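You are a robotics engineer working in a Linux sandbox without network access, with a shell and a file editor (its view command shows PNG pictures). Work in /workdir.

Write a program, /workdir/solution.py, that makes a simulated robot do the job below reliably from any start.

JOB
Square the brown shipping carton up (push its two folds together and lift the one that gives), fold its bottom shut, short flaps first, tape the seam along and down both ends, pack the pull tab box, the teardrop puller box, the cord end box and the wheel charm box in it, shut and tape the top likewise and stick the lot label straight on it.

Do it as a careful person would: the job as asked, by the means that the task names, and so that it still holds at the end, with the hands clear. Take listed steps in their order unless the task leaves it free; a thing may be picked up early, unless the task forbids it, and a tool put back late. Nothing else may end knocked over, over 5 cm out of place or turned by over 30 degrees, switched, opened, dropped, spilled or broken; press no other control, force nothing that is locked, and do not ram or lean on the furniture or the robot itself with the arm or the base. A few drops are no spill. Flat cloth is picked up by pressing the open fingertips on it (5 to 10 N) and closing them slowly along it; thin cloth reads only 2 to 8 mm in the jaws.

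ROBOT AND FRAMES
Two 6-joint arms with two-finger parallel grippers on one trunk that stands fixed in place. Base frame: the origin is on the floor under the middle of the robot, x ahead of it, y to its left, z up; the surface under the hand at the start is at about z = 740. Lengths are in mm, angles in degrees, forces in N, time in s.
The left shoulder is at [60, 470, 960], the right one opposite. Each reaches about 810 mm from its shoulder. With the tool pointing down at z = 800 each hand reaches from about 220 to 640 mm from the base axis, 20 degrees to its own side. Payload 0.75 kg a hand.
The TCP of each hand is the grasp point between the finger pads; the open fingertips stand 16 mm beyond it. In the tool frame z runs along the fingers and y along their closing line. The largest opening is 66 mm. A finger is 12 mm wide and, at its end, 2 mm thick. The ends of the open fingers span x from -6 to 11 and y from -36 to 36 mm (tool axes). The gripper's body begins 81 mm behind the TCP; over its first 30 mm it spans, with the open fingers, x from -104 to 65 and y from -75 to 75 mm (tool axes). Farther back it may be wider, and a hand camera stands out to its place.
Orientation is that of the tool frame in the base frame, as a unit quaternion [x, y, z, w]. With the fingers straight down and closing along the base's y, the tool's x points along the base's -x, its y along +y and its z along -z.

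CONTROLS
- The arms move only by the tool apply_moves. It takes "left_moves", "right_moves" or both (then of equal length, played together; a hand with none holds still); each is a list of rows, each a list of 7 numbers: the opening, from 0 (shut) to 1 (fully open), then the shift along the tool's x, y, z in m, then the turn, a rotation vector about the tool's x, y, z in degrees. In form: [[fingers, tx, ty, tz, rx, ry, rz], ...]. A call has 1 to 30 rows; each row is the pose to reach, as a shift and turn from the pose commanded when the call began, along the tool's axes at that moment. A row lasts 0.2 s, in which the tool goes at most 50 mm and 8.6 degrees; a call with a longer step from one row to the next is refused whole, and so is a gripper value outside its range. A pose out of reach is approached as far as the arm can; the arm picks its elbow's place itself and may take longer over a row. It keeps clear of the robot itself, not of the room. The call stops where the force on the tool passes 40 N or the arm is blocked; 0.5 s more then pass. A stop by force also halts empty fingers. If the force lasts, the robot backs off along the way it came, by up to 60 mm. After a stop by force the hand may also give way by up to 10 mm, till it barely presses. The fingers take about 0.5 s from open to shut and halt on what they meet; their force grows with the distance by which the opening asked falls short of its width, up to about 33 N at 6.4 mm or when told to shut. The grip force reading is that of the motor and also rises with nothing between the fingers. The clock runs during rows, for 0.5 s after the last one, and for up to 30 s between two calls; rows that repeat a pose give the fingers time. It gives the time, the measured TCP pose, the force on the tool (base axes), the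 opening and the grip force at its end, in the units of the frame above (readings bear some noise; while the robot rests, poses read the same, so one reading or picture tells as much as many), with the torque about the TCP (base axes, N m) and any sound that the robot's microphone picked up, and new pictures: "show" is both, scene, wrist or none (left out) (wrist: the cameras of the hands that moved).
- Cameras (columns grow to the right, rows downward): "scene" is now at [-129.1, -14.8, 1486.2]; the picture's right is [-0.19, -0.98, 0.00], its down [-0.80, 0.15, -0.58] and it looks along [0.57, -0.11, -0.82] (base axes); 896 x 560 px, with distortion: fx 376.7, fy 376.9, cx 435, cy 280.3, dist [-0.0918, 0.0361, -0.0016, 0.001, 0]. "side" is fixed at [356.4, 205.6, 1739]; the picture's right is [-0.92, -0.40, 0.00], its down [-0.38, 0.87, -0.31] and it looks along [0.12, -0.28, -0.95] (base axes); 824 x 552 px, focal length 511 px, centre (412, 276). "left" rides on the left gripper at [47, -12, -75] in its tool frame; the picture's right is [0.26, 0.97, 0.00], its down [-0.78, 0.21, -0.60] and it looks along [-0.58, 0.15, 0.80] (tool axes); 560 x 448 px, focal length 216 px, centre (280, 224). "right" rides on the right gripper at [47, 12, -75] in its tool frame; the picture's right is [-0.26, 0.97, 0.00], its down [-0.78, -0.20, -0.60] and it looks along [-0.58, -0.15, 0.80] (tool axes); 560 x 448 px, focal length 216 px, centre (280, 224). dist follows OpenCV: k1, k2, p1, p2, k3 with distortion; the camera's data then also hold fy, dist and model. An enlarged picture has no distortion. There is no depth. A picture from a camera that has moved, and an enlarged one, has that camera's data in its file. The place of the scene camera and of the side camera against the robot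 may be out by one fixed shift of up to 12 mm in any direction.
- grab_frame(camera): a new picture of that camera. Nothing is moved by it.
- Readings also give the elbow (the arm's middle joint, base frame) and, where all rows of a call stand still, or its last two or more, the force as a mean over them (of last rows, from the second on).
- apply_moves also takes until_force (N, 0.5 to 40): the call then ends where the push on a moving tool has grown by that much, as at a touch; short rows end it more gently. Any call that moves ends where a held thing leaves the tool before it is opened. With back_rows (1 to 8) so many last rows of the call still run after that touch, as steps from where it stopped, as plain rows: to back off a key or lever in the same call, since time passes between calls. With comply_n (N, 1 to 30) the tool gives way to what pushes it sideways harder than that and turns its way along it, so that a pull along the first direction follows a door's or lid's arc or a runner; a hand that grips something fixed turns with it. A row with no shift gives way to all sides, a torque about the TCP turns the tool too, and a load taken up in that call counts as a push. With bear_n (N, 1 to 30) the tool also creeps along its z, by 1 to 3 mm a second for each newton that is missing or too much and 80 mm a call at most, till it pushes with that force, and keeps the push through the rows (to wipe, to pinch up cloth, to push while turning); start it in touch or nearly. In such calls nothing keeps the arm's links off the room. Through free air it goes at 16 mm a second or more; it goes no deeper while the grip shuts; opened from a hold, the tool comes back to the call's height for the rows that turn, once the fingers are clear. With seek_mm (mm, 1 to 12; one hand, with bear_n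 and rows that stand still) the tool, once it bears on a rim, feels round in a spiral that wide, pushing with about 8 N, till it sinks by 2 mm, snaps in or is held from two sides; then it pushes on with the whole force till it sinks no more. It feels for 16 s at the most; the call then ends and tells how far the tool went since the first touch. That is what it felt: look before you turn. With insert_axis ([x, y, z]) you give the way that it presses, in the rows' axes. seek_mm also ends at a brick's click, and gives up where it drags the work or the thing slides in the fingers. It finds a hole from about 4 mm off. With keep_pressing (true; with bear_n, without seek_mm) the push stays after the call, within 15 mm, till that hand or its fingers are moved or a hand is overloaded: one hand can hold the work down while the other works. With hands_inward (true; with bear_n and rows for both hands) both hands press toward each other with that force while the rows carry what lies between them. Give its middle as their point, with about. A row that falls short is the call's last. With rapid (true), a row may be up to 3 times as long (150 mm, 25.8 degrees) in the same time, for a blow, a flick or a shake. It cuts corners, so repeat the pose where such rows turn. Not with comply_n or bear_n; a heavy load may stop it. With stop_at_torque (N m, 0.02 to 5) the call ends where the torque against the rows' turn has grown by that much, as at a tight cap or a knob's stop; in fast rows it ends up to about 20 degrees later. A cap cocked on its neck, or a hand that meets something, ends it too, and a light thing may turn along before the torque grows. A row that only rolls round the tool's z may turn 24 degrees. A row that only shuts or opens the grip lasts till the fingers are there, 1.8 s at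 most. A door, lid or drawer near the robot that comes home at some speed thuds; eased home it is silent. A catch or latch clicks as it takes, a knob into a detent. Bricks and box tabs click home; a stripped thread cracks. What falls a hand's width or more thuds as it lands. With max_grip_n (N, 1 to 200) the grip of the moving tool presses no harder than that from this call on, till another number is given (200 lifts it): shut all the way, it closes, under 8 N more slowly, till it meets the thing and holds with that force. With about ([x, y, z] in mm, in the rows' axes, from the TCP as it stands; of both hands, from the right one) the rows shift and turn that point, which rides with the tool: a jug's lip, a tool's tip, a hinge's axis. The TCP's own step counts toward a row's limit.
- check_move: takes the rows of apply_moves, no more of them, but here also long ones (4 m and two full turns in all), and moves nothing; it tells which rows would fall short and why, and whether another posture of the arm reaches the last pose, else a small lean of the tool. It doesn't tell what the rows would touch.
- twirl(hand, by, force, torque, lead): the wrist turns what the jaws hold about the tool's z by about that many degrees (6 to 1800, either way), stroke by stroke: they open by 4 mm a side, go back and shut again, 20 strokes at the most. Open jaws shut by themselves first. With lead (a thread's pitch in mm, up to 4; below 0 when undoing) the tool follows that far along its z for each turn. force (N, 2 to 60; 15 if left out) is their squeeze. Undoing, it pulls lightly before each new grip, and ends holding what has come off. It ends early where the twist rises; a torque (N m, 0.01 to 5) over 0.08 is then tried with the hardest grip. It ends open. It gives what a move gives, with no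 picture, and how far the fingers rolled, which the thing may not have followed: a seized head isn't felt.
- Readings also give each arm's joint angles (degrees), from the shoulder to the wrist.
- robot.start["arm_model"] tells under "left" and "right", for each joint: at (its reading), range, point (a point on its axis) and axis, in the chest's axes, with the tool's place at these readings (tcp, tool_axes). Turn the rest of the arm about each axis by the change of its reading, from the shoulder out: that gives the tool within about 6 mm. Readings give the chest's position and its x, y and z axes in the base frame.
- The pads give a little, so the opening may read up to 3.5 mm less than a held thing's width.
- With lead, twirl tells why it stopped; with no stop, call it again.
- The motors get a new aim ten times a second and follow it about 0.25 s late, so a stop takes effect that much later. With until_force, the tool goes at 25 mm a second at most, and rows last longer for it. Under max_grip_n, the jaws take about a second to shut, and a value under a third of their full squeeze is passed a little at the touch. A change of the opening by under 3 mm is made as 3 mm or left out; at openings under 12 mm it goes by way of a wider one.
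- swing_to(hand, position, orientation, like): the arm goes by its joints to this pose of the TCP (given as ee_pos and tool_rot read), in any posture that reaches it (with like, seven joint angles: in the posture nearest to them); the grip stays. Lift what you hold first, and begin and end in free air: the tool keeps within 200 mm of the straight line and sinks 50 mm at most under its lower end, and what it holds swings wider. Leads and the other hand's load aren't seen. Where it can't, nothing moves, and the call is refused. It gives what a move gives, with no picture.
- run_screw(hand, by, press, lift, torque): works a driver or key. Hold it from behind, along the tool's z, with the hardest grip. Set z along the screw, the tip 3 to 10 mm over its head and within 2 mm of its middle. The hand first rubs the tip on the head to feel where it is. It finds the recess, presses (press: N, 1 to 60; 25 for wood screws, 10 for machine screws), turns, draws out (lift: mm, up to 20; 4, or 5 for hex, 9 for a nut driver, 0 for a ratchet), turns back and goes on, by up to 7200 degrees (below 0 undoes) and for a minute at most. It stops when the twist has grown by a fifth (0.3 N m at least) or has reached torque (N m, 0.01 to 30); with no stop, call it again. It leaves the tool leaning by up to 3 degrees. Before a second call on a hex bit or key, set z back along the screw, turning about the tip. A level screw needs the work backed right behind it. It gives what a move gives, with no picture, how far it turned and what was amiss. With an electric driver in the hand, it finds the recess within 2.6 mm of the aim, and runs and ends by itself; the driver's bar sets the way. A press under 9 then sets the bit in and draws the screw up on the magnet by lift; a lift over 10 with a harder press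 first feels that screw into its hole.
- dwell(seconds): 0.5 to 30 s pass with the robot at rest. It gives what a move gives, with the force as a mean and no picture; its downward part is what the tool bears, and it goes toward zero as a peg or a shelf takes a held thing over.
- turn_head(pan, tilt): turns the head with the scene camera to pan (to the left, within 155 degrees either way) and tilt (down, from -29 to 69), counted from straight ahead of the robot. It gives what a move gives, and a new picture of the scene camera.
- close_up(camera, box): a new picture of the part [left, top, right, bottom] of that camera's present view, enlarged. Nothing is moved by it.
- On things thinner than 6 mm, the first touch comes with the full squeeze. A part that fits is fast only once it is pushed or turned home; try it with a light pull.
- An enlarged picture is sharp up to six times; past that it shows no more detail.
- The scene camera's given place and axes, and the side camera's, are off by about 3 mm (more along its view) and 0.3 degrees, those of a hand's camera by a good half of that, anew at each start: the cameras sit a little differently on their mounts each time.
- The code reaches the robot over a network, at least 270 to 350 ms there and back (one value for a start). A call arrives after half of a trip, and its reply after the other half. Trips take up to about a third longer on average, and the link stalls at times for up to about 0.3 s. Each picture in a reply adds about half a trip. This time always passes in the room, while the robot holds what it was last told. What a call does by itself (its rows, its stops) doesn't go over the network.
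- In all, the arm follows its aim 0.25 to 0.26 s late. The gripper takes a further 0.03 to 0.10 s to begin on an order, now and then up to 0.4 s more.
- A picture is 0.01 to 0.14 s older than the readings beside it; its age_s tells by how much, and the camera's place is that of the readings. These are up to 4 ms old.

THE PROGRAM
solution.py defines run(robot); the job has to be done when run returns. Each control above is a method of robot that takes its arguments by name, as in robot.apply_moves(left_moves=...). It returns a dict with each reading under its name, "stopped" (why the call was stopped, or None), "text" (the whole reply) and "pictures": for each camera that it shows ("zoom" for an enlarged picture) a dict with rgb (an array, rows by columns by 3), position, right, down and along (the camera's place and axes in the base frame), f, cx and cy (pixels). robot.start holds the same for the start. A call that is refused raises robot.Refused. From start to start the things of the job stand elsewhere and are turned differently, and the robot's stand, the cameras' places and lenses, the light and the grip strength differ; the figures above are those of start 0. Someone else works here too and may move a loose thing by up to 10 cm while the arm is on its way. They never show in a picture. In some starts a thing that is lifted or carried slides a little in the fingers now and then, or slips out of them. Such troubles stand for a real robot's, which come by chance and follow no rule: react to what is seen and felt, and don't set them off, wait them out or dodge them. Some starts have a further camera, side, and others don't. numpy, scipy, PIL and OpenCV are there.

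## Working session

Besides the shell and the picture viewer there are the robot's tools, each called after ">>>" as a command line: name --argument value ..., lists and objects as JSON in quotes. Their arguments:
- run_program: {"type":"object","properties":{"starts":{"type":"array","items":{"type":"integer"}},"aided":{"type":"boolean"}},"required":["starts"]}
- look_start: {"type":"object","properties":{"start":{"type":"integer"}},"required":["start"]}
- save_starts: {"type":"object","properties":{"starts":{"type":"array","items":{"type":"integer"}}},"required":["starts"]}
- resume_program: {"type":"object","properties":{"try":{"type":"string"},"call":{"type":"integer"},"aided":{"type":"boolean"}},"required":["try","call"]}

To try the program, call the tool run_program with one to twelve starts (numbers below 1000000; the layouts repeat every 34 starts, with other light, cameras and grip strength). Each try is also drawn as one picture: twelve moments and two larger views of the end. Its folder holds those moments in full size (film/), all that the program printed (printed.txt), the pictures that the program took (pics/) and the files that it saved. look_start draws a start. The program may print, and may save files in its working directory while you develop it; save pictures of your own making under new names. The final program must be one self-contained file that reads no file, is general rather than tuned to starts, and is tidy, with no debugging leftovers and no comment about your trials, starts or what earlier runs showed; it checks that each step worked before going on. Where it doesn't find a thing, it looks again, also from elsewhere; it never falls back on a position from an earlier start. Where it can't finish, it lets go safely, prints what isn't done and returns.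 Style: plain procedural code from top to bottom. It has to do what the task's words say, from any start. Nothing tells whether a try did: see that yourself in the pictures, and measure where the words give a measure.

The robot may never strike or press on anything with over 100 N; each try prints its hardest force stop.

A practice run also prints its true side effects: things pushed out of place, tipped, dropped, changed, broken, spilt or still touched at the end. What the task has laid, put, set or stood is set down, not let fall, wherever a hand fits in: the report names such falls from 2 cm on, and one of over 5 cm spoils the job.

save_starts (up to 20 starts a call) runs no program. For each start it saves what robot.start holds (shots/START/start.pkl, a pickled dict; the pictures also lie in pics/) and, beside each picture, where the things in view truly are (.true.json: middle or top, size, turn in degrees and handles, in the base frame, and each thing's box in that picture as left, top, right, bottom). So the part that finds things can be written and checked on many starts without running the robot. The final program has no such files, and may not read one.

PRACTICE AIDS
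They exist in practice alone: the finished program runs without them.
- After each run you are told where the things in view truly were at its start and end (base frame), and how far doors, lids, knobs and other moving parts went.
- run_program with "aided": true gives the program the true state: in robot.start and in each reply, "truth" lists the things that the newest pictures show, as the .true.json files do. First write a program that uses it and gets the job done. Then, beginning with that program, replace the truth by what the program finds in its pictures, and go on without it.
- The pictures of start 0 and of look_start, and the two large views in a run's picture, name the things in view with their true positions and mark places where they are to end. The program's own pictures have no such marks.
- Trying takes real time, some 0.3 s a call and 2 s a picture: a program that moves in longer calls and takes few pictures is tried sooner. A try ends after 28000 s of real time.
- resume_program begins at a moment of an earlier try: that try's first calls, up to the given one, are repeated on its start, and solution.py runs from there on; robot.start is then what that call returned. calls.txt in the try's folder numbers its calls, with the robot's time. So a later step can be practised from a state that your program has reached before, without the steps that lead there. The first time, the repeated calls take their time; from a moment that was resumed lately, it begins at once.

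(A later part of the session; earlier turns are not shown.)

```bash
cd /workdir && sed -n 315,362p dev/steps.py; cat dev/core.py
```

```text
    a = arm['right']
    a['contact'] = MIDDLE
    if aim('right')[2] > 900 or aim('right')[2] > 850 and aim('right')[1] > -370:
        x = (aim('right') - carton['centre']) @ carton['s']
        if x > -250:
            go('right', [gun_over(min(x, 200)), gun_over(-172)], step=25, turn=5)
        go('right', gun_aloft(), step=25, turn=5)
        see_gun_in_hand()
        a['contact'] = in_hand(GRIP_ON_GUN, gun['slip'])
        go('right', gun_raised(pose, 1, 60), step=25, turn=5)
    if a['R'][2, 2] > -.8:
        go('right', [gun_raised(pose, f) for f in np.linspace(1, .125, 8)], step=12, turn=4)
    go('right', [gun_raised(pose, 0), to()], step=8, turn=4)
    a.update(holds=None, load=0.0)
    go('right', [to(), to(g=.8), to(), to(), to(aim('right') + 60 * UP), to(aim('right') + 180 * UP)])
    seen['tape gun'] = pose


def pry(angle):
    """Reckons with the gun as turned by that angle between the jaws, which a push across it pries apart."""
    gun['slip'][5] = angle
    arm['right']['contact'] = in_hand(ROLLER_ON_GUN, gun['slip'])


def tape_wall(end, lean, heights):
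    """Rolls along an end wall (1 left, -1 right), turning the hand toward it until the roller presses hard enough."""
    way, stuck = -end * carton['s'], False
    for z in heights:
        for _ in range(9):
            go('right', [to(on(end * 123, 0, carton['top'] + z), gun_leaning(lean), push=5.5 * way), to()], step=5, turn=2.5)
            stuck |= heard('rip')
            require(np.linalg.norm(np.cross(lag('right'), way)) < 35, 'the tape gun was held up')
            missing = -lag('right') @ way / give('right', way) - (.3 if z == heights[0] else 1.1)
            note(f'wall{z}', '   F', 5.5 + lag('right') @ way / give('right', way), 'w', arm['right']['width'], 'pry', gun['slip'][5])
            if missing < 0 or arm['right']['width'] > 27.5 or z > -8:
                break
            require(abs(gun['slip'][5]) < 24, 'an end wall was not felt')
            pry(gun['slip'][5] + end * np.clip(4 * missing, 2, 5))
        check(f'far{z}' if end > 0 else f'near{z}')
    require(stuck, 'the tape did not stick on an end wall')


def tape_seam():
    """Rolls one strip up the right end, along the seam and down the left end, and cuts it."""
    s, c = locate()
    top = carton['top']

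    def roll(x, lean, force):
import re
from functools import partial

import numpy as np
import cv2
from scipy.spatial.transform import Rotation

HANDS = ('left', 'right')
JOINTS = [0, 1, 3, 4, 5, 6]
TABLE = 740.0
FULL_STRETCH = 592

# Joint servos: stiffness (N m / rad), droop under the arm's weight (deg / N m), friction band (deg).
STIFFNESS = np.array([65, 265, 230, 10, 37, 10.0])
DROOP = np.array([0, .11, .11, .35, .15, 0])
FRICTION = np.array([.13, .25, .48, .2, .25, .24])
FRICTION_PER_LOAD = np.array([0, .055, 0, .1, .1, 0])

bot = None
arm = {}
latest = {}


class Trouble(Exception):
    """A step did not go as planned."""


# ---------------------------------------------------------------- geometry

def vec(*a):
    return np.array(a if len(a) > 1 else a[0], float)


def unit(v):
    return vec(v) / np.linalg.norm(v)


def rot(v):
    return Rotation.from_rotvec(np.radians(vec(v))).as_matrix()


def rotvec(R):
    return np.degrees(Rotation.from_matrix(R).as_rotvec())


def rx(a):
    return rot([a, 0, 0])


def ry(a):
    return rot([0, a, 0])


def rz(a):
    return vec([cosd(a), -sind(a), 0], [sind(a), cosd(a), 0], [0, 0, 1])


def axes(z, y):
    """Tool orientation with the fingers along z and the closing line nearest to y."""
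    z = unit(z)
    y = unit(vec(y) - z * (vec(y) @ z))
    return np.column_stack([np.cross(y, z), y, z])


def between(start, goal, f):
    return vec(start) + (vec(goal) - start) * f


def sind(a):
    return np.sin(np.radians(a))


def cosd(a):
    return np.cos(np.radians(a))


DOWN = axes([0, 0, -1], [0, 1, 0])
UP = vec(0, 0, 1)


# ---------------------------------------------------------------- arms

def forward(h, q):
    """Tool place, tool axes, and the joints' points and axes at these true joint angles."""
    a = arm[h]
    R, t, points, lines = np.eye(3), a['chest'].copy(), [], []
    for c, u, K, angle in zip(a['points'], a['axes'], a['cross'], np.radians(q - a['zero'])):
        points.append(R @ c + t)
        lines.append(R @ u)
        Q = np.eye(3) + np.sin(angle) * K + (1 - np.cos(angle)) * K @ K
        t = t + R @ (c - Q @ c)
        R = R @ Q
    return R @ a['tcp'] + t, R @ a['tool'], vec(points), vec(lines)


def joint_step(state, p, R):
    """Joint change (deg) that takes the arm from this state toward a pose, and how far off it is."""
    p0, R0, points, lines = state
    miss = np.r_[p - p0, np.radians(rotvec(R @ R0.T)) * 200]
    J = np.vstack([np.cross(lines, p0 - points).T, lines.T * 200])
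    return np.degrees(J.T @ np.linalg.solve(J @ J.T + 30 * np.eye(6), miss)), np.linalg.norm(miss)


def inverse(h, p, R, q):
    for _ in range(25):
        step, miss = joint_step(forward(h, q), p, R)
        if miss < .1:
            break
        q = np.clip(q + step * min(1, 15 / np.abs(step).max()), *arm[h]['range'] + arm[h]['offset'])
    return q, miss


def posture(h, p, R):
    """Joint angles for a tool pose, with the wrist bent the usual way."""
    wrist = p - 200 * R[:, 2] - arm[h]['shoulder']
    waist = np.degrees(np.arctan2(wrist[1], wrist[0])) * arm[h]['axes'][0][2]
    found = [inverse(h, p, R, vec(waist, 15, 90, forearm, 60, roll)) for forearm in (0, -100, 100) for roll in (0, -120, 120)]
    return min(found, key=lambda f: max(f[1], .5) + 5 * (f[0][4] < 0))[0]


def weight_torque(p, R, points, lines):
    torque = np.cross(lines, p - 120 * R[:, 2] - points)[:, 2] * .012
    torque[:3] += np.cross(lines, (points[2] + points[4]) / 2 - points)[:3, 2] * .01
    torque[1] += np.cross(lines[1], points[2] - points[1])[2] * .008
    return torque


def command_for(h, p, R, push):
    """The pose to command so that the soft arm gets to (p, R) and pushes there with that force."""
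    a = arm[h]
    q, _ = inverse(h, p, R, a['q'])
    a['side'] = np.clip(a['side'] + (q - a['q']) / .08, -1, 1)
    a['trim'] *= np.exp(-np.abs(q - a['q']).max() / 40)
    a['q'] = q
    p0, R0, points, lines = forward(h, q)
    weight = weight_torque(p0, R0, points, lines)
    torque = np.cross(lines, p0 + R0 @ a['contact'] - points) @ push / 1000
    torque += np.cross(lines, p0 + R0 @ a['load_at'] - points)[:, 2] * a['load'] / 1000
    lead = DROOP * weight + a['side'] * (FRICTION + FRICTION_PER_LOAD * np.abs(weight))
    p1, R1, _, _ = forward(h, q - a['offset'] + lead + a['trim'] + np.degrees(torque / STIFFNESS))
    p, R = p + p1 - p0 - a['shift'], R1 @ R0.T @ R
    stretch = p - 200 * R[:, 2] - a['shoulder']
    return p - stretch * max(0, 1 - FULL_STRETCH / np.linalg.norm(stretch)), R


def take_readings(reply):
    """Notes a reply; the hands' poses are corrected by the joints' offsets and the arm's shift."""
    latest.clear()
    latest.update(reply)
    for h in HANDS:
        a = arm[h]
        a['read'] = vec(reply[h + '_ee_pos']), Rotation.from_quat(reply[h + '_tool_rot']).as_matrix()
        q = vec(reply[h + '_joint angles'])[JOINTS]
        (p0, R0, _, _), (p1, R1, _, _) = forward(h, q), forward(h, q + a['offset'])
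        a.update(at=a['read'][0] + p1 - p0 + a['shift'], facing=R1 @ R0.T @ a['read'][1], angles=q + a['offset'],
                 force=vec(reply[h + '_wrist_force']), width=reply[h + '_gripper_width'])
    return reply


def adopt(h):
    """Plan on from where the hand is read to be."""
    a = arm[h]
    a.update(p=a['at'].copy(), R=a['facing'].copy(), q=a['angles'].copy(), push=np.zeros(3),
             side=np.zeros(6), trim=np.zeros(6))


def restart(h):
    """Commands the pose where the hand is, so that the commanded pose is known again."""
    a = arm[h]
    for _ in range(3):
        adopt(h)
        p, R = a['sent'] = command_for(h, a['p'], a['R'], a['push'])
        try:
            take_readings(bot.swing_to(hand=h, position=p.tolist(), orientation=Rotation.from_matrix(R).as_quat().tolist(),
                                       like=list(map(float, latest[h + '_joint angles']))))
        except bot.Refused:
            break
        if not latest['stopped']:
            return
    a['sent'] = a['read']


def start_arms(robot):
    global bot
    bot = robot
    for h in HANDS:
        m = robot.start['arm_model'][h]
        pick = lambda key: vec([m[key][j] for j in JOINTS])
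        lines = vec([unit(u) for u in pick('axis')])
        arm[h] = dict(chest=vec(robot.start['chest position']), points=pick('point'), axes=lines, zero=pick('at'),
                      cross=[np.cross(np.eye(3), u) for u in lines], range=pick('range').T, tcp=vec(m['tcp']),
                      tool=vec(m['tool_axes']).T, contact=vec(2.5, 0, 16), load=0.0, load_at=np.zeros(3),
                      offset=np.zeros(6), shift=np.zeros(3), holds=None, g=min(1.0, robot.start[h + '_gripper_width'] / 66))
        arm[h]['shoulder'] = arm[h]['chest'] + arm[h]['points'][1]
    take_readings(robot.start)


def to(p=None, R=None, g=None, push=None):
    """A way point: place of the hand's contact point, orientation, opening and push. None keeps each as it is."""
    return p, R, g, push


def via(h, p, R, g=None):
    """Way points for a straight line on which the wrist's joints turn evenly."""
    a = arm[h]
    start, turn = aim(h), posture(h, vec(p) - R @ a['contact'], R) - a['q']
    parts, ways = int(max(np.abs(turn).max() / 15, np.linalg.norm(p - start) / 45)) + 1, []
    for f in np.arange(1, parts) / parts:
        q = a['q'] + turn * f
        for _ in range(5):
            place, facing, points, lines = forward(h, q)
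            place = place + facing @ a['contact']
            q[:3] += np.degrees(np.linalg.solve(np.cross(lines[:3], place - points[:3]).T, between(start, p, f) - place)).clip(-15, 15)
            q[2] = max(q[2], 45)
        ways.append(to(place, facing, g))
    return ways + [to(p, R, g)]


def aim(h):
    """Where the hand's contact point is meant to be."""
    return arm[h]['p'] + arm[h]['R'] @ arm[h]['contact']


def point(h):
    """Where the hand's contact point is read to be."""
    return arm[h]['at'] + arm[h]['facing'] @ arm[h]['contact']


def rows_needed(h, start, end):
    """The rows that a step takes. A stretched arm goes slowly, or its joints' friction would read as a collision."""
    was, now = (np.linalg.norm(pose[0] - 200 * pose[1][:, 2] - arm[h]['shoulder']) for pose in (start, end))
    return max(np.linalg.norm(end[0] - start[0]) / 48, np.linalg.norm(rotvec(start[1].T @ end[1])) / 8.4,
               abs(was - now) / np.interp(max(was, now), [490, 525, 550, 563, 580], [50, 20, 7, 3, 2]))


def send(rows, again=3, **options):
    """Plays rows of commanded poses, {hand: [(p, R, g)]}. It goes on after a stop that only a flap or a stretched arm causes."""
    fine = {h: [] for h in rows}
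    before = {h: arm[h]['sent'] for h in rows}
    for i in range(len(next(iter(rows.values())))):
        parts = int(max(rows_needed(h, before[h], rows[h][i]) for h in rows)) + 1
        for h in rows:
            (p0, R0), (p, R, g) = before[h], rows[h][i]
            fine[h] += [(p0 + (p - p0) * k / parts, R0 @ rot(rotvec(R0.T @ R) * k / parts), g) for k in range(1, parts + 1)]
            before[h] = p, R
    count = len(next(iter(fine.values())))
    for i in range(0, count, 30):
        moves = {}
        for h in fine:
            p0, R0 = arm[h]['sent']
            moves[h + '_moves'] = [list(map(float, np.r_[g, R0.T @ (p - p0) / 1000, rotvec(R0.T @ R)]))
                                   for p, R, g in fine[h][i:i + 30]]
            arm[h]['sent'] = fine[h][min(i + 30, count) - 1][:2]
        why = take_readings(bot.apply_moves(**moves, **options))['stopped']
        if not why and 'out of reach' not in latest['text']:
            continue
        plans = {h: dict(arm[h]) for h in HANDS}
        for h in HANDS:
            restart(h)
        stop = re.search(r'row (\d+) \((\w+) hand', why or '')
        require(stop, why or 'a pose was out of reach')
        a = arm[stop.group(2)]
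        if 'left the tool' in why and a['holds']:
            lost = a['holds']
            a.update(holds=None, load=0.0)
            raise Trouble(f'the {lost} slipped out of the hand')
        require(again and ('left the tool' in why or re.search('limit at 4[01] N', why) and a['angles'][2] < 92), why)
        done = i + int(stop.group(1)) - 1
        rest = {h: fine[h][done:] if h in fine else [plans[h]['sent'] + (plans[h]['g'],)] * (count - done) for h in HANDS}
        for h in HANDS:
            arm[h].update({key: plans[h][key] for key in ('p', 'R', 'q', 'push', 'side', 'trim')})
        return send(rest, again - 1, **options)


def move(left=None, right=None, step=35, turn=7, **options):
    """Takes the hands through their way points, leg by leg together; step and turn are per row."""
    ways = {h: w if isinstance(w, list) else [w] for h, w in zip(HANDS, (left, right)) if w is not None}
    rows = {h: [] for h in ways}
    for i in range(max(map(len, ways.values()))):
        legs, count = {}, 1
        for h in ways:
            a = arm[h]
            p, R, g, push = ways[h][i] if i < len(ways[h]) else to()
            shift = np.zeros(3) if p is None else vec(p) - aim(h)
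            spin = np.zeros(3) if R is None else rotvec(a['R'].T @ R)
            more = np.zeros(3) if push is None else vec(push) - a['push']
            a['g'] = a['g'] if g is None else g
            legs[h] = aim(h), shift, a['R'], spin, a['push'], more
            count = max(count, np.linalg.norm(shift) / step, np.linalg.norm(spin) / turn, np.linalg.norm(more) / 4)
        count = int(np.ceil(count - 1e-6))
        for h, (p, shift, R, spin, push, more) in legs.items():
            a = arm[h]
            for f in np.arange(1, count + 1) / count:
                a['R'] = R @ rot(spin * f)
                a['p'] = p + shift * f - a['R'] @ a['contact']
                a['push'] = push + more * f
                rows[h].append(command_for(h, a['p'], a['R'], a['push']) + (a['g'],))
    return send(rows, **options)


def go(h, ways, **options):
    return move(**{h: ways}, **options)


def settle(*hands, within=1.0, tries=3):
    """Trims the commands of free hands until the readings agree with the plan."""
    for _ in range(tries):
        off = [h for h in hands if np.linalg.norm(point(h) - aim(h)) > within]
        if not off:
            break
        for h in off:
            a = arm[h]
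            p, R, points, lines = forward(h, a['angles'])
            miss, _ = joint_step((a['at'], a['facing'], points, lines), a['p'], a['R'])
            way = np.where(np.abs(miss) > .05, np.sign(miss), a['side'])
            a['trim'] += np.clip(miss * np.where(way * a['side'] > .5, 1, .4), -3, 3)
            a['side'] = way
        move(**{h: [to(), to()] for h in off})


def give(h, direction):
    """Millimetres that the hand's contact point yields per newton along a direction."""
    p, R, points, lines = forward(h, arm[h]['q'])
    lever = np.cross(lines, p + R @ arm[h]['contact'] - points) @ direction
    return np.sum(lever ** 2 / STIFFNESS) / 1000


def feel(ways, reach=40, hold=3, firm=4.5):
    """Steps the hands on, {hand: direction}, until each meets something; it then rests there with a light push."""
    todo, gone, free = list(ways), dict.fromkeys(ways, 0), {}
    while todo and min(gone[h] for h in todo) < reach:
        steps = {h: np.clip(6 * give(h, ways[h]), 3, 8) for h in todo}
        move(**{h: to(aim(h) + steps[h] * ways[h]) for h in todo}, step=8)
        for h in list(todo):
            gone[h] += steps[h]
            force = -arm[h]['force'] @ ways[h]
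            free[h] = min(free.get(h, 7), force) if h in free else np.clip(force, 2, 7)
            short = lag(h) @ ways[h]
            if force > max(free[h], 2) + firm and short > 0:
                todo.remove(h)
                arm[h]['p'] = arm[h]['p'] - short * ways[h]
                arm[h]['q'] = inverse(h, arm[h]['p'], arm[h]['R'], arm[h]['q'])[0]
                arm[h]['push'] = hold * ways[h]
    move(**{h: to() for h in ways})
    return not todo


def require(condition, otherwise):
    if not condition:
        raise Trouble(otherwise)


def lag(h):
    """How far the hand's contact point is held back from its aim."""
    return aim(h) - point(h)


def heard(sound):
    return re.search(rf'heard:.*\b{sound}\b', latest['text']) is not None
```

```bash
cd /workdir && cat dev/prep.py
```

```text
# ---------------------------------------------------------------- making room

PLATE_FRONT, PLATE_TOP = 185, 846
HAND_BODY = np.vstack([block((-22, 30), (-75, 75), (-108, -81)), block([65], (-24, 24), (-95, -73)), block([-104], (-22, 22), (-140, -100))])
OPEN_FINGERS = np.vstack([block((-3 - .33 * d, 8 + .27 * d), (-35 - .35 * d, 35 + .35 * d), [16 - d]) for d in range(0, 80, 10)])
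LIP_PLACES, HOOK_X, SQUARE = (0, 25, 50), -35, 85.5


def outline(pose, xs, ys):
    """A rectangle on the table, by its corners in order."""
    return at(pose, [(xs[0], ys[0], 0), (xs[1], ys[0], 0), (xs[1], ys[1], 0), (xs[0], ys[1], 0)])[:, :2]


def apart(a, b):
    """The gap between two such rectangles; below zero they overlap."""
    gaps_found = []
    for one, other in ((a, b), (b, a)):
        normal = (np.roll(one, -1, 0) - one)[:, ::-1] * [1, -1]
        normal /= np.linalg.norm(normal, axis=1, keepdims=True)
        gaps_found.append(((other @ normal.T).min(0) - (one * normal).sum(1)).max())
    return max(gaps_found)


def feeder_outline():
    return outline(seen['label'], (-58, 88), (-61, 61))


def gun_outlines():
    return [outline(seen['tape gun'], *sides) for sides in (((-16, 92), (-30, 48)), ((-1, 77), (-45, 63)), ((-154, 0), (-31, -6)),
                                                           ((-35, 155), (-64, 25)))]


def hook(pose, angle, out=0):
    """Place and orientation for the right finger that holds the right fold up while the walls stand at that angle."""
    fold = vec(HOOK_X, -110 - 150 * cosd(angle) - 4 * sind(angle), 744 + 150 * sind(angle) - 4 * cosd(angle))
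    under, slope = np.interp(angle, [2, 25], [4, 14]), max(angle, 54)
    return (at(pose, fold + under * vec(0, cosd(slope), -sind(slope)) - out * vec(0, sind(slope), cosd(slope))),
            rz(pose[2]) @ rx(np.interp(angle, [60, 150], [30, 50])) @ DOWN)


def lip_hold(pose, x, y, z):
    """Place and orientation for the shut left fingers, leaning back so that the upper layer can rise past them."""
    return at(pose, [x, y, z]), rz(pose[2]) @ ry(-48) @ rx(-10) @ rz(-79) @ DOWN


def far_things():
    """Points of whatever stands behind the flat carton, told by its sharp edges."""
    x, y = seen['label'][:2]
    view = look('scene', block((x, x + 200), (y - 550, y), [TABLE]), 0)
    dy, dx = np.gradient(overhead(view, cv2.GaussianBlur(np.log(view['light']), (0, 0), 1.5), (x + 230, y - 320, 0), TABLE, 220, 2), 2)
    points = np.argwhere(np.hypot(dx, dy)[:, :90] > .025)[::5, ::-1] * 2.0 + [x + 10, y - 540]
    known = [outline(seen['flat carton'], (-140, 145), (-280, 130)), outline(seen['tape gun'], (-160, 240), (-140, 80))]
    return vec([(x + 200, y)] + [p for p in points if all(cv2.pointPolygonTest(k.astype(np.float32), tuple(p), False) < 0 for k in known)])


def room_round(pose, ys):
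    """The gap between the carton, reaching that far to its right and left, and the other things."""
    beyond = (site['behind'] - pose[:2]) @ rz(pose[2])[:2, :2]
    return min(np.maximum(beyond[:, 0] - 122, beyond[:, 1] - ys[1] - 30).min(),
               *[apart(outline(pose, (-122, 122), ys), thing) for thing in site['things']])


def lip_room(pose, y):
    return min(hand_room(*lip_hold(pose, -129, y, 742)), hand_room(*lip_hold(pose, -112, y, 739)))


def squaring_room(pose):
    """The least room, in mm, that the arms, the table and the other things leave for squaring the carton at a pose."""
    return min(max(lip_room(pose, y) - y / 5 for y in LIP_PLACES), room_round(pose, (-262, 198)),
               555 - np.linalg.norm(at(pose, [HOOK_X, -170, 1000]) - arm['right']['shoulder']),
               at(pose, [(-125, -265, 0), (HOOK_X - 30, -373, 0)])[:, 0].min() - PLATE_FRONT,
               at(pose, [(-140, 50, 0), (-125, 0, 0), (HOOK_X - 10, -275, 0)])[:, 0].min() - site['front'],
               *[apart(outline(pose, (HOOK_X - 25, HOOK_X + 25), (-360, -260)), thing) for thing in site['things']])


def squaring_pose():
    """A pose with room for squaring, near to where the flat carton lies."""
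    def merit(pose):
        return min(squaring_room(pose), 15) - np.linalg.norm((pose - seen['flat carton']) * [1, 1, 3]) / 30

    best = max([seen['flat carton'], *block(range(400, 540, 20), range(-280, 0, 20), range(-36, 10, 9))], key=merit)
    for step in (10, 5):
        best = max(best + block(*[(-step, 0, step)] * 3) * [1, 1, .45], key=merit)
    return best


def drag_flat_carton(goal):
    """Slides the flat carton to the goal under the right fingertips, which twist the farther the more they slip on it."""
    def press(place, z, push=(0, 0, 0)):
        return to(at(place, [0, -120, z]), rz(between(pose[2], place[2], twist)) @ DOWN, 1, push)

    def fits(pose, slack):
        return squaring_room(pose) > min(squaring_room(goal), 12) - slack

    def path(detour):
        middle = (pose + goal) / 2 + detour * [1, 1, (goal - pose)[2] / 100]
        return [between(a, b, f) for a, b in ((pose, middle), (middle, goal)) for f in (1 / 3, 2 / 3, 1)]

    arm['right']['contact'] = TIP
    pose, twist = find('flat carton'), 1
    for _ in range(10):
        if fits(pose, 5):
            return
        way = path(max(block(*[range(-60, 61, 30)] * 3), key=lambda detour: sum(
            min(room_round(p, (-260, 110)), 6) for p in path(detour)) - np.linalg.norm(detour) / 20))
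        go('right', via('right', *press(pose, 860)[:3]))
        if moved(pose, find('flat carton')) > 6:
            pose = seen['flat carton']
            continue
        go('right', press(pose, 765), step=25)
        go('right', [press(pose, 749), press(pose, 749, -5 * UP), to()], step=5)
        pulls = [3 * unit(at(b, [0, -120, 0]) - at(a, [0, -120, 0]) + UP) - 5 * UP for a, b in zip([pose] + way, way)]
        go('right', [press(p, 749, pull) for p, pull in zip(way, pulls)] + [to(), to(), to(push=-2 * UP)], step=8, turn=2.5)
        go('right', [press(goal, 753), press(goal, 765), press(goal, 900)], step=25)
        seen['flat carton'] = goal
        flat_report('dragged', goal)
        was, pose = pose, find('flat carton')
        turned = (pose[2] - was[2]) / (goal[2] - was[2]) if abs(goal[2] - was[2]) > 5 else 1
        twist = np.clip(twist / np.clip(turned, .4, 1.5), 1, 1.7)
    require(fits(pose, 15), 'the flat carton could not be slid to a free place')


def survey():
    """Finds the things, moves the gun aside, and chooses where on the table to work."""
    site['front'], site['left'] = table_edges()
    for name in ('label', *BOXES):
        find(name)
    site['gun'] = find('tape gun')
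    if site['gun'][1] > -505:
        attempt(move_gun, vec(site['gun'][0], -535, site['gun'][2]))
    site.update(things=gun_outlines() + [feeder_outline()], behind=far_things(),
                hand=np.vstack([HAND_BODY, body_as_read(*lip_hold(vec(430, -130, -20), -120, 25, 745))]))
    site['squaring'], ahead = squaring_pose(), np.clip(site['front'] - 305, 0, 20)
    site.update(standing=vec(385 + ahead, -45, 0), taping=vec(378 + ahead, -94 + ahead / 2, 20),
                packing=vec(min(375 + ahead, seen['label'][0] - 192), 50, -2),
                work=[outline((0, 0, 0), (0, 900), (-400, 150)), outline((0, 0, 0), (0, 500), (-400, 228)),
                      outline(site['squaring'], (-130, 130), (0, 200))])
    note('site', site['squaring'], seen['flat carton'], site['front'], site['left'])


# ---------------------------------------------------------------- boxes

HEMMED_IN = 500


def box_outline(pose):
    return outline(pose, (-45, 45), (-26, 26))


def box_grip(pose, floor, lean, low, tilt=0):
    """Place and orientation of fingertips that hold a box that low, leaning along it, with the box rocked on an edge by tilt."""
    edge = 26 * np.sign(tilt)
    return (at(pose, vec(0, -edge, floor) + rx(tilt) @ [15 - (lean - 20) * .8, edge, low]),
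            rz(pose[2]) @ rx(tilt) @ ry(-lean) @ DOWN)


def body_as_read(p, R):
    """The left hand's body about a pose as the robot itself reckons it, which keeps that off its base plate."""
    a = arm['left']
    q = posture('left', p, R)
    (p0, R0, _, _), (p1, R1, _, _) = forward('left', q), forward('left', q - a['offset'])
    return (HAND_BODY @ R1.T + p1 - p0 - a['shift']) @ R0


def hand_room(p, R):
    """The room, in mm, that a pose of the left fingertips leaves to the base plate and to the end of the arm's easy reach."""
    body = (site['hand'] - TIP) @ R.T + p
    return min(np.maximum(body[:, 0] - PLATE_FRONT, body[:, 2] - PLATE_TOP).min(),
               570 - np.linalg.norm(p - 216 * R[:, 2] - arm['left']['shoulder']))


def strain(p, R):
    """How awkward a pose of the left fingertips is for the arm; under 100 it is easy."""
    cramped = 8 * max(0, 10 - hand_room(p, R))
    if cramped > 300:
        return 1000
    p = p - R @ TIP
    q, miss = inverse('left', p, R, posture('left', p, R))
    return (cramped + 50 * miss + abs(q[5]) / 2 + abs(q[3]) / 4 + 5 * max(0, 30 - q[4])
            + 10 * max(0, abs(q[3]) - 150, abs(q[5]) - 150))


def finger_room(name, p, R, out):
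    """The gap that the open fingers leave to the other boxes and the feeder on their way to a grip, which ends against out."""
    way = [p, p + 18 * out] + [p + between(36 * out, -85 * R[:, 2], f) for f in (0, .25, .5, .75)]
    points = np.vstack([(OPEN_FINGERS - TIP) @ R.T + place for place in way])
    solids = [(seen[other], (45, 26, TABLE + BOX_HEIGHT)) for other in BOXES if other != name and other in seen]
    solids += [(seen['label'], (58, 39, LABEL_LEVEL + 2)), (shifted(seen['label'], 24, 0), (64, 61, LABEL_LEVEL + 2))]
    return min((np.abs((points - at(pose, [0, 0, 0])) @ rz(pose[2])) - reach).max(1).min() for pose, reach in solids)


def grip_place(pose, lean, low, tilt):
    """Place and orientation of the fingertips for picking a box off the table, and the direction that they come from."""
    p, R = box_grip(pose, TABLE, lean, low, tilt)
    return p + .45 * tilt * rz(pose[2])[:, 1], R, rz(pose[2]) @ rx(tilt) @ UP


def easiest_grip(name, pose, low, leans=(20,), tilts=(0,)):
    """How awkward the best grip on a box is, and that grip: the box's pose (maybe turned by half), lean and tilt."""
    grips = []
    for way in (pose, pose + [0, 0, 180]):
        for lean, tilt, _ in block(leans, tilts, [0]):
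            room = min(finger_room(name, *grip_place(way, lean, low, tilt)), apart(box_outline(pose), feeder_outline()) + 3)
            cost = 2 * HEMMED_IN if room < -1 else strain(*box_grip(way, TABLE + 10, lean, 10, tilt)) + HEMMED_IN * (room < 2)
            grips.append((cost + 12 * max(0, 7 - room) + lean - 20 + 2.5 * abs(tilt), way, lean, tilt))
    return min(grips, key=lambda grip: grip[0])


def take_box(name, low, height, leans=(20,), tilts=(0,)):
    """Picks a box up by its long sides and lifts it by that height."""
    a = arm['left']
    a['contact'] = TIP
    grip = []

    def place_over(pose):
        cost, *grip[:] = easiest_grip(name, pose, low, leans, tilts)
        require(cost < 2 * HEMMED_IN, f'there is no room to grip the {name}')
        p, R = box_grip(grip[0], TABLE, grip[1], 10, grip[2])
        return p - 85 * R[:, 2], R

    for tries_left in (2, 1, 0):
        pose = hover(name, 'left', place_over)
        was, lean, tilt = grip
        box_report('hover', name, was, pose)
        pose = vec(*pose[:2], was[2] + upper_side(pose[2] - was[2]))
        p, R, out = grip_place(pose, lean, low, tilt)
        go('left', to(p + (46 - low) * out, R))
        settle('left')
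        now = glance(name, 'left', pose)
        note('last look', name[:5], None if now is None else moved(pose, now))
        if not tries_left or now is not None and moved(pose, now) < 6:
            break
        go('left', to(p - 85 * R[:, 2]))
    go('left', [to(p)] + SHUT_JAWS + [to(), to()], step=10, max_grip_n=14)
    if not 46 < a['width'] < 56 + abs(tilt) / 4:
        raise Trouble(f'the {name} was not gripped')
    a['holds'] = name
    go('left', [to(p + 15 * UP), to(p + height * UP)], step=20)
    box_report('lifted', name)


def put_box(pose, floor, clear, lean, low, tilt=0):
    """Sets the held box down there, from that height; tilted, it lands on one edge and rocks flat."""
    p, R = box_grip(pose, floor, lean, low, tilt)
    above, out = vec(p[0], p[1], clear), rz(pose[2]) @ rx(tilt) @ UP
    go('left', via('left', above, R))
    settle('left')
    box_report('above', arm['left']['holds'])
    go('left', [to(p + 18 * UP)], step=15)
    go('left', [to(p + UP), to()], step=5)
    arm['left']['holds'] = None
    go('left', [to(p + 2 * UP, g=.92), to(), to(), to(p + 25 * out), to(above + 9 * (out - UP))], step=20)
    go('left', to(g=1), max_grip_n=200)


def parking_room(pose, zones):
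    return min(apart(box_outline(pose), zone) for zone in zones)


def neighbours(name):
    return [box_outline(seen[other]) for other in BOXES if other != name and other in seen] + [feeder_outline()]


def slide_box(name):
    """Slides a box that the open fingers can't get round to a freer place, under the shut fingertips."""
    def press(pose, z):
        outward = unit(np.r_[pose[:2] - arm['left']['shoulder'][:2], 0])
        return vec(*pose[:2], TABLE + BOX_HEIGHT + z), leaning(outward, 22, np.cross(UP, outward))

    def merit(place):
        passing = min(parking_room(between(pose, place, f), others) for f in (.2, .4, .6, .8, 1))
        on_table = min(place[0] - max(site['front'] + 30, 280), site['left'] - 40 - place[1])
        fingers = max(finger_room(name, *grip_place(place + [0, 0, turn], 20, 10, 0)) for turn in (0, 180))
        return (min(parking_room(place, neighbours(name)), 35) + 2 * min(fingers, 10) + min(on_table, 0) - moved(pose, place) / 8
                - 100 * (passing < min(parking_room(pose, others), 5) - 1))

    arm['left']['contact'] = TIP
    pose = hover(name, 'left', lambda pose: (press(pose, 75)[0] - 20 * press(pose, 0)[1][:, 2], press(pose, 0)[1]))
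    others = neighbours(name) + [outline(carton['pose'], (-80, 80), (-116, 116)) if carton else outline(seen['flat carton'], (-121, 121), (-261, 111))]
    place = max(pose + block(range(-70, 71, 10), range(-70, 71, 10), [0]), key=merit)
    pull = 2 * unit(np.r_[(place - pose)[:2], 1]) - 4 * UP
    go('left', [to(*press(pose, 55), 0), to(), to(), to(*press(pose, 12))], step=15)
    settle('left')
    go('left', [to(*press(pose, 0)), to(push=-4 * UP), to(), to(press(place, 0)[0], push=pull), to(), to(push=SLACK), to(press(place, 15)[0])], step=5)
    go('left', to(press(place, 90)[0]))
    seen[name] = place
    box_report('slid', name, place)


def park_box(name):
    """Sees to it that a box stands on the left, clear of the work and easy to grip."""
    pose, leans, tilts = find(name), (20, 35), (0, -10, 10, -20, 20)
    if parking_room(pose, site['work']) > 0 and easiest_grip(name, pose, 20)[0] < 170:
        return
    if easiest_grip(name, pose, 10, leans, tilts)[0] >= HEMMED_IN:
        slide_box(name)
        pose = find(name)
    lean = easiest_grip(name, pose, 10, leans, tilts)[2]
    for place in sorted(block(range(290, 620, 6), range(200, 480, 10), [90]), key=lambda place: place[0] + abs(place[1] - 290) / 3):
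        corners = box_outline(place)
        if (corners[:, 0].min() > site['front'] + 5 and corners[:, 1].max() < site['left'] - 5 and parking_room(place, site['work']) > 5
                and parking_room(place, neighbours(name)) > 28 and easiest_grip(name, place, 10, [lean])[0] < 150):
            break
    else:
        raise Trouble(f'there is no place for the {name}')
    passing = min(apart(outline(between(pose, place, f), (-50, 50), (-50, 50)), feeder_outline()) for f in (0, .2, .4, .6, .8))
    height = 62 if passing > 15 else 98
    take_box(name, 10, height, [lean], tilts)
    put_box(easiest_grip(name, place, 10, [lean])[1], TABLE, TABLE + 12 + height, lean, 10)
    seen[name] = place
    box_report('parked', name, place)
    go('left', to(vec(*aim('left')[:2], 860)))
    require(parking_room(find(name, 'left'), site['work']) > -5, f'the {name} is still in the way')


def park_boxes():
    """Parks the boxes, the freest and farthest left first."""
    waiting = list(BOXES)
    while waiting:
        name = max(waiting, key=lambda name: min(finger_room(name, *grip_place(seen[name], 20, 10, 0)), 8) + seen[name][1] / 100)
        attempt(park_box, name)
        waiting.remove(name)
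    rest('left')


# ---------------------------------------------------------------- squaring

def tube(shape):
    """The opened carton on its side: shape is its pose and the angle of its end walls."""
    base = block((-120, 120), np.array([-1, 1]) * (111 + 3 * sind(shape[3])), [741])
    return [at(shape, np.vstack([base, base + [0, -150 * cosd(shape[3]), 4 + 152 * sind(shape[3])]]))]


def follow_tube():
    """Looks again at the lying carton, flat or opened, and gives its pose."""
    if seen['tube'][3] > 10:
        seen['tube'] = see_carton(tube, [15, 15, 8, 15], seen['tube'])
    else:
        pose = glance('flat carton', 'scene', seen['tube'][:3])
        require(pose is not None, 'the flat carton is not where it was')
        seen['tube'] = np.r_[pose, 2]
    return seen['tube'][:3]


def hold_lip(pose, y):
    """Presses the left fingers on the narrow lip by which the carton's lower layer stands out."""
    go('left', to(*lip_hold(pose, -129, y + 15, 762)), step=20)
    go('left', to(*lip_hold(pose, -129, y + 15, 750)), step=5)
    require(feel({'left': -UP}, hold=2), 'the table was not felt')
    table, lift, ahead = point('left')[2], 6.5, rz(pose[2])[:, 0]
    for _ in range(4):
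        go('left', [to(*lip_hold(pose, -129, y + 15, table + lift + 9), push=SLACK), to(), to(g=0), to(), to(*lip_hold(pose, -128, y, table + lift)), to()], step=5)
        settle('left')
        go('left', [to(*lip_hold(pose, -116, y, table + lift)), to(*lip_hold(pose, -113, y, table + lift - 3))], step=3)
        note('lip in', y, point('left')[2] - table)
        feel({'left': unit(.35 * ahead - UP)}, hold=5)
        height = point('left')[2] - table
        note('lip', table, lift, height)
        if 2 < height < 6:
            go('left', [to(push=2 * ahead - 10 * UP), to()])
            if lag('left')[2] < 3:
                return
        lift += -2 if height > 6 else 1
        leave_lip()
        pose = follow_tube()
    raise Trouble('the lip of the carton was not felt')


def leave_lip():
    """Rolls the left fingertips, which frees them where they have dug into the card, and takes them off it."""
    lip, R = point('left'), arm['left']['R']
    for roll in (40, 60, -40):
        go('left', [to(lip, push=-2 * UP), to(R=R @ rz(roll)), to(), to(push=SLACK), to(lip + 22 * UP), to()], step=5)
        note('off lip', lag('left'))
        if np.linalg.norm(lag('left')) < 5.5:
            return
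    raise Trouble('the carton clings to the left fingers')


def hold_flap(pose, y):
    """Presses the left fingers on the lower flap, which the opened carton has laid bare."""
    go('left', [to(*lip_hold(pose, -130, y, 764)), to(*lip_hold(pose, -115, y, 757))], step=15)
    settle('left')
    require(feel({'left': -UP}, hold=5), "the carton's flap was not felt")
    go('left', [to(push=-9 * UP), to()])


def leave_tube(pose, y, low):
    """Takes the left fingers off the squared carton while the right hand holds it down, as the card may cling to them."""
    across = rz(pose[2])[:, 1]
    go('right', [to(aim('right') - 10 * across + 50 * UP), to(at(pose, [HOOK_X, -10, 918]) + low)])
    go('right', [to(at(pose, [HOOK_X, -10, 897]) + low), to(push=-4.5 * UP), to()], step=5)
    flat_report('held')
    leave_lip()
    go('left', to(*lip_hold(pose, -150, y + 60, 900)), step=20)
    flat_report('off')
    go('right', [to(push=SLACK), to(aim('right') + 30 * UP), to(at(pose, [HOOK_X, -225, 975]))], step=20)
    rest('left')
    flat_report('left')
    follow_tube()
    require(seen['tube'][3] > SQUARE - 4, 'the carton fell back')


def square_carton():
    """Holds the left fold's side down, pushes the right fold toward it and lifts that until the carton stays square."""
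    if 'tube' in seen:
        rest(*HANDS)
        seen['tube'] = see_carton(tube, [30, 30, 15, 15], *[np.r_[seen['tube'][:3], angle] for angle in (3, 30, 55, 80)])
        seen['flat carton'] = seen['tube'][:3]
        if seen['tube'][3] > SQUARE:
            return
    if 'tube' not in seen or seen['tube'][3] <= 10:
        drag_flat_carton(site['squaring'])
        seen['tube'] = np.r_[seen['flat carton'], 2]
    arm['left']['contact'], arm['right']['contact'] = vec(6, 2, 16), vec(2.5, -33, 16)
    pose, angle = seen['tube'][:3], seen['tube'][3]
    y = max(LIP_PLACES, key=lambda y: min(lip_room(pose, y), 18) - y / 8)
    fold, R = hook(pose, angle)
    beside = -22 * rz(pose[2])[:, 1]
    move(via('left', *lip_hold(pose, -135, y + 40, 850), 0), via('right', fold + beside + 105 * UP, R, 1))
    require(moved(pose, follow_tube()) < (15 if angle > 10 else 6), 'the carton was moved')
    (hold_lip if angle < 25 else hold_flap)(pose, y)
    pose, low, seat = follow_tube() if angle <= 10 else pose, 0, point('left')[2]
    across = rz(pose[2])[:, 1]

    def sweep(start, end, push):
        angles = np.linspace(start, end, int(abs(end - start) / 5.5) + 2)
        go('right', [to(hook(pose, a)[0] + low, hook(pose, a)[1], push=push * across) for a in angles], step=10)

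    was_flat = angle <= 10
    if not was_flat:
        go('right', to(hook(pose, angle)[0] + beside), step=15)
    else:
        go('right', [to(at(pose, [HOOK_X, -272, 765]))], step=20)
        go('right', [to(at(pose, [HOOK_X, -272, 750]))], step=5)
        feel({'right': -UP}, hold=2)
        low, angle = (point('right')[2] - TABLE) * UP, 45
        go('right', to(hook(pose, 2, -1)[0] + low, push=1.5 * across), step=3)
        sweep(5, 40, 1)
        flat_report('40')
        seen['tube'][3] = 40
        follow_tube()
        if seen['tube'][3] < 28:
            sweep(35, 5, 0)
            raise Trouble('the carton did not open')
    for fold_count in range(1, 6):
        sweep(angle, 110, 1)
        note('seat', point('left')[2] - seat)
        if point('left')[2] > seat - 2:
            go('right', [to(hook(pose, a)[0] + low, hook(pose, a)[1], push=1.5 * across - down * UP)
                         for a, down in ((116, 1), (122, 2), (128, 4), (134, 7))] + [to()] * 10, step=10)
            flat_report('top')
            sweep(130, 110, 0)
        sweep(105, 70, 0)
        flat_report('rest')
        seen['tube'][3], angle = 86, 70
        pose = follow_tube()
        note('seat', point('left')[2] - seat)
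        require(seen['tube'][3] < 100, 'the carton caught on the hand')
        held = point('left')[2] > seat - 2
        if seen['tube'][3] > SQUARE and not (was_flat and held and fold_count == 1):
            break
        require(held, 'the left fingers slipped off the carton')
    else:
        raise Trouble('the carton does not stay square')
    leave_tube(pose, y, low)


def stand_carton_up(goal):
    """Pinches the upper flap of the carton's bottom and stands the carton on its head at the goal."""
    def pinch(Q, middle, bend=0, back=0):
        R = ry(bend) @ axes([cosd(30), sind(30), 0], -UP)
        return middle + Q @ ([-46, 0, 76.5] + ry(bend) @ [-62, 0, 0] - back * R[:, 2]), Q @ R

    a = arm['right']
    a['contact'] = PAD
    shape = seen['tube'] = see_carton(tube, [40, 40, 20, 5], seen['tube'])
    lying, middle = rz(shape[2]), at(shape, [0, -75 * cosd(shape[3]), 818])
    p, R = pinch(lying, middle, 15, 45)
    go('right', via('right', p + 60 * UP, R, .8) + [to(p - 4 * UP)])
    tops = [shifted(s, 0, -150 * cosd(s[3])) for s in (shape, see_carton(tube, [30, 30, 15, 5], shape))]
    require(moved(*tops) < 12, 'the carton was moved')
    go('right', [to(pinch(lying, middle, 15)[0] - 8 * UP), to(g=.4), to(*pinch(lying, middle, 15), 0), to(), to(), to()], step=15)
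    if a['width'] < .8:
        raise Trouble("the carton's flap was not gripped")
    a['holds'] = 'carton'
    go('right', to(*pinch(lying, middle + 25 * UP, 5)), step=10)
    upright, halfway = rz(goal[2]) @ ry(90), vec(goal[0], middle[1], 862)
    turn = rotvec(upright @ lying.T)
    go('right', [to(*pinch(rot(turn * f) @ lying, between(middle, halfway, f) + (10 + 40 * sind(162 * f)) * UP)) for f in (.25, .5, .75, 1)]
       + [to(*pinch(upright, vec(*goal[:2], 880)))], step=25, turn=5)
    go('right', [to(*pinch(upright, vec(*goal[:2], 859))), to()], step=6)
    a['holds'] = None
    go('right', [to(g=.6), to(), to(), to(aim('right') - 55 * a['R'][:, 2])], step=15)
    stand_at(goal)
    carton.update(top=BOTTOM, bent={})
    rest('right')
    locate()
    require(moved(goal, carton['pose']) < 60, 'the carton does not stand where it should')
```

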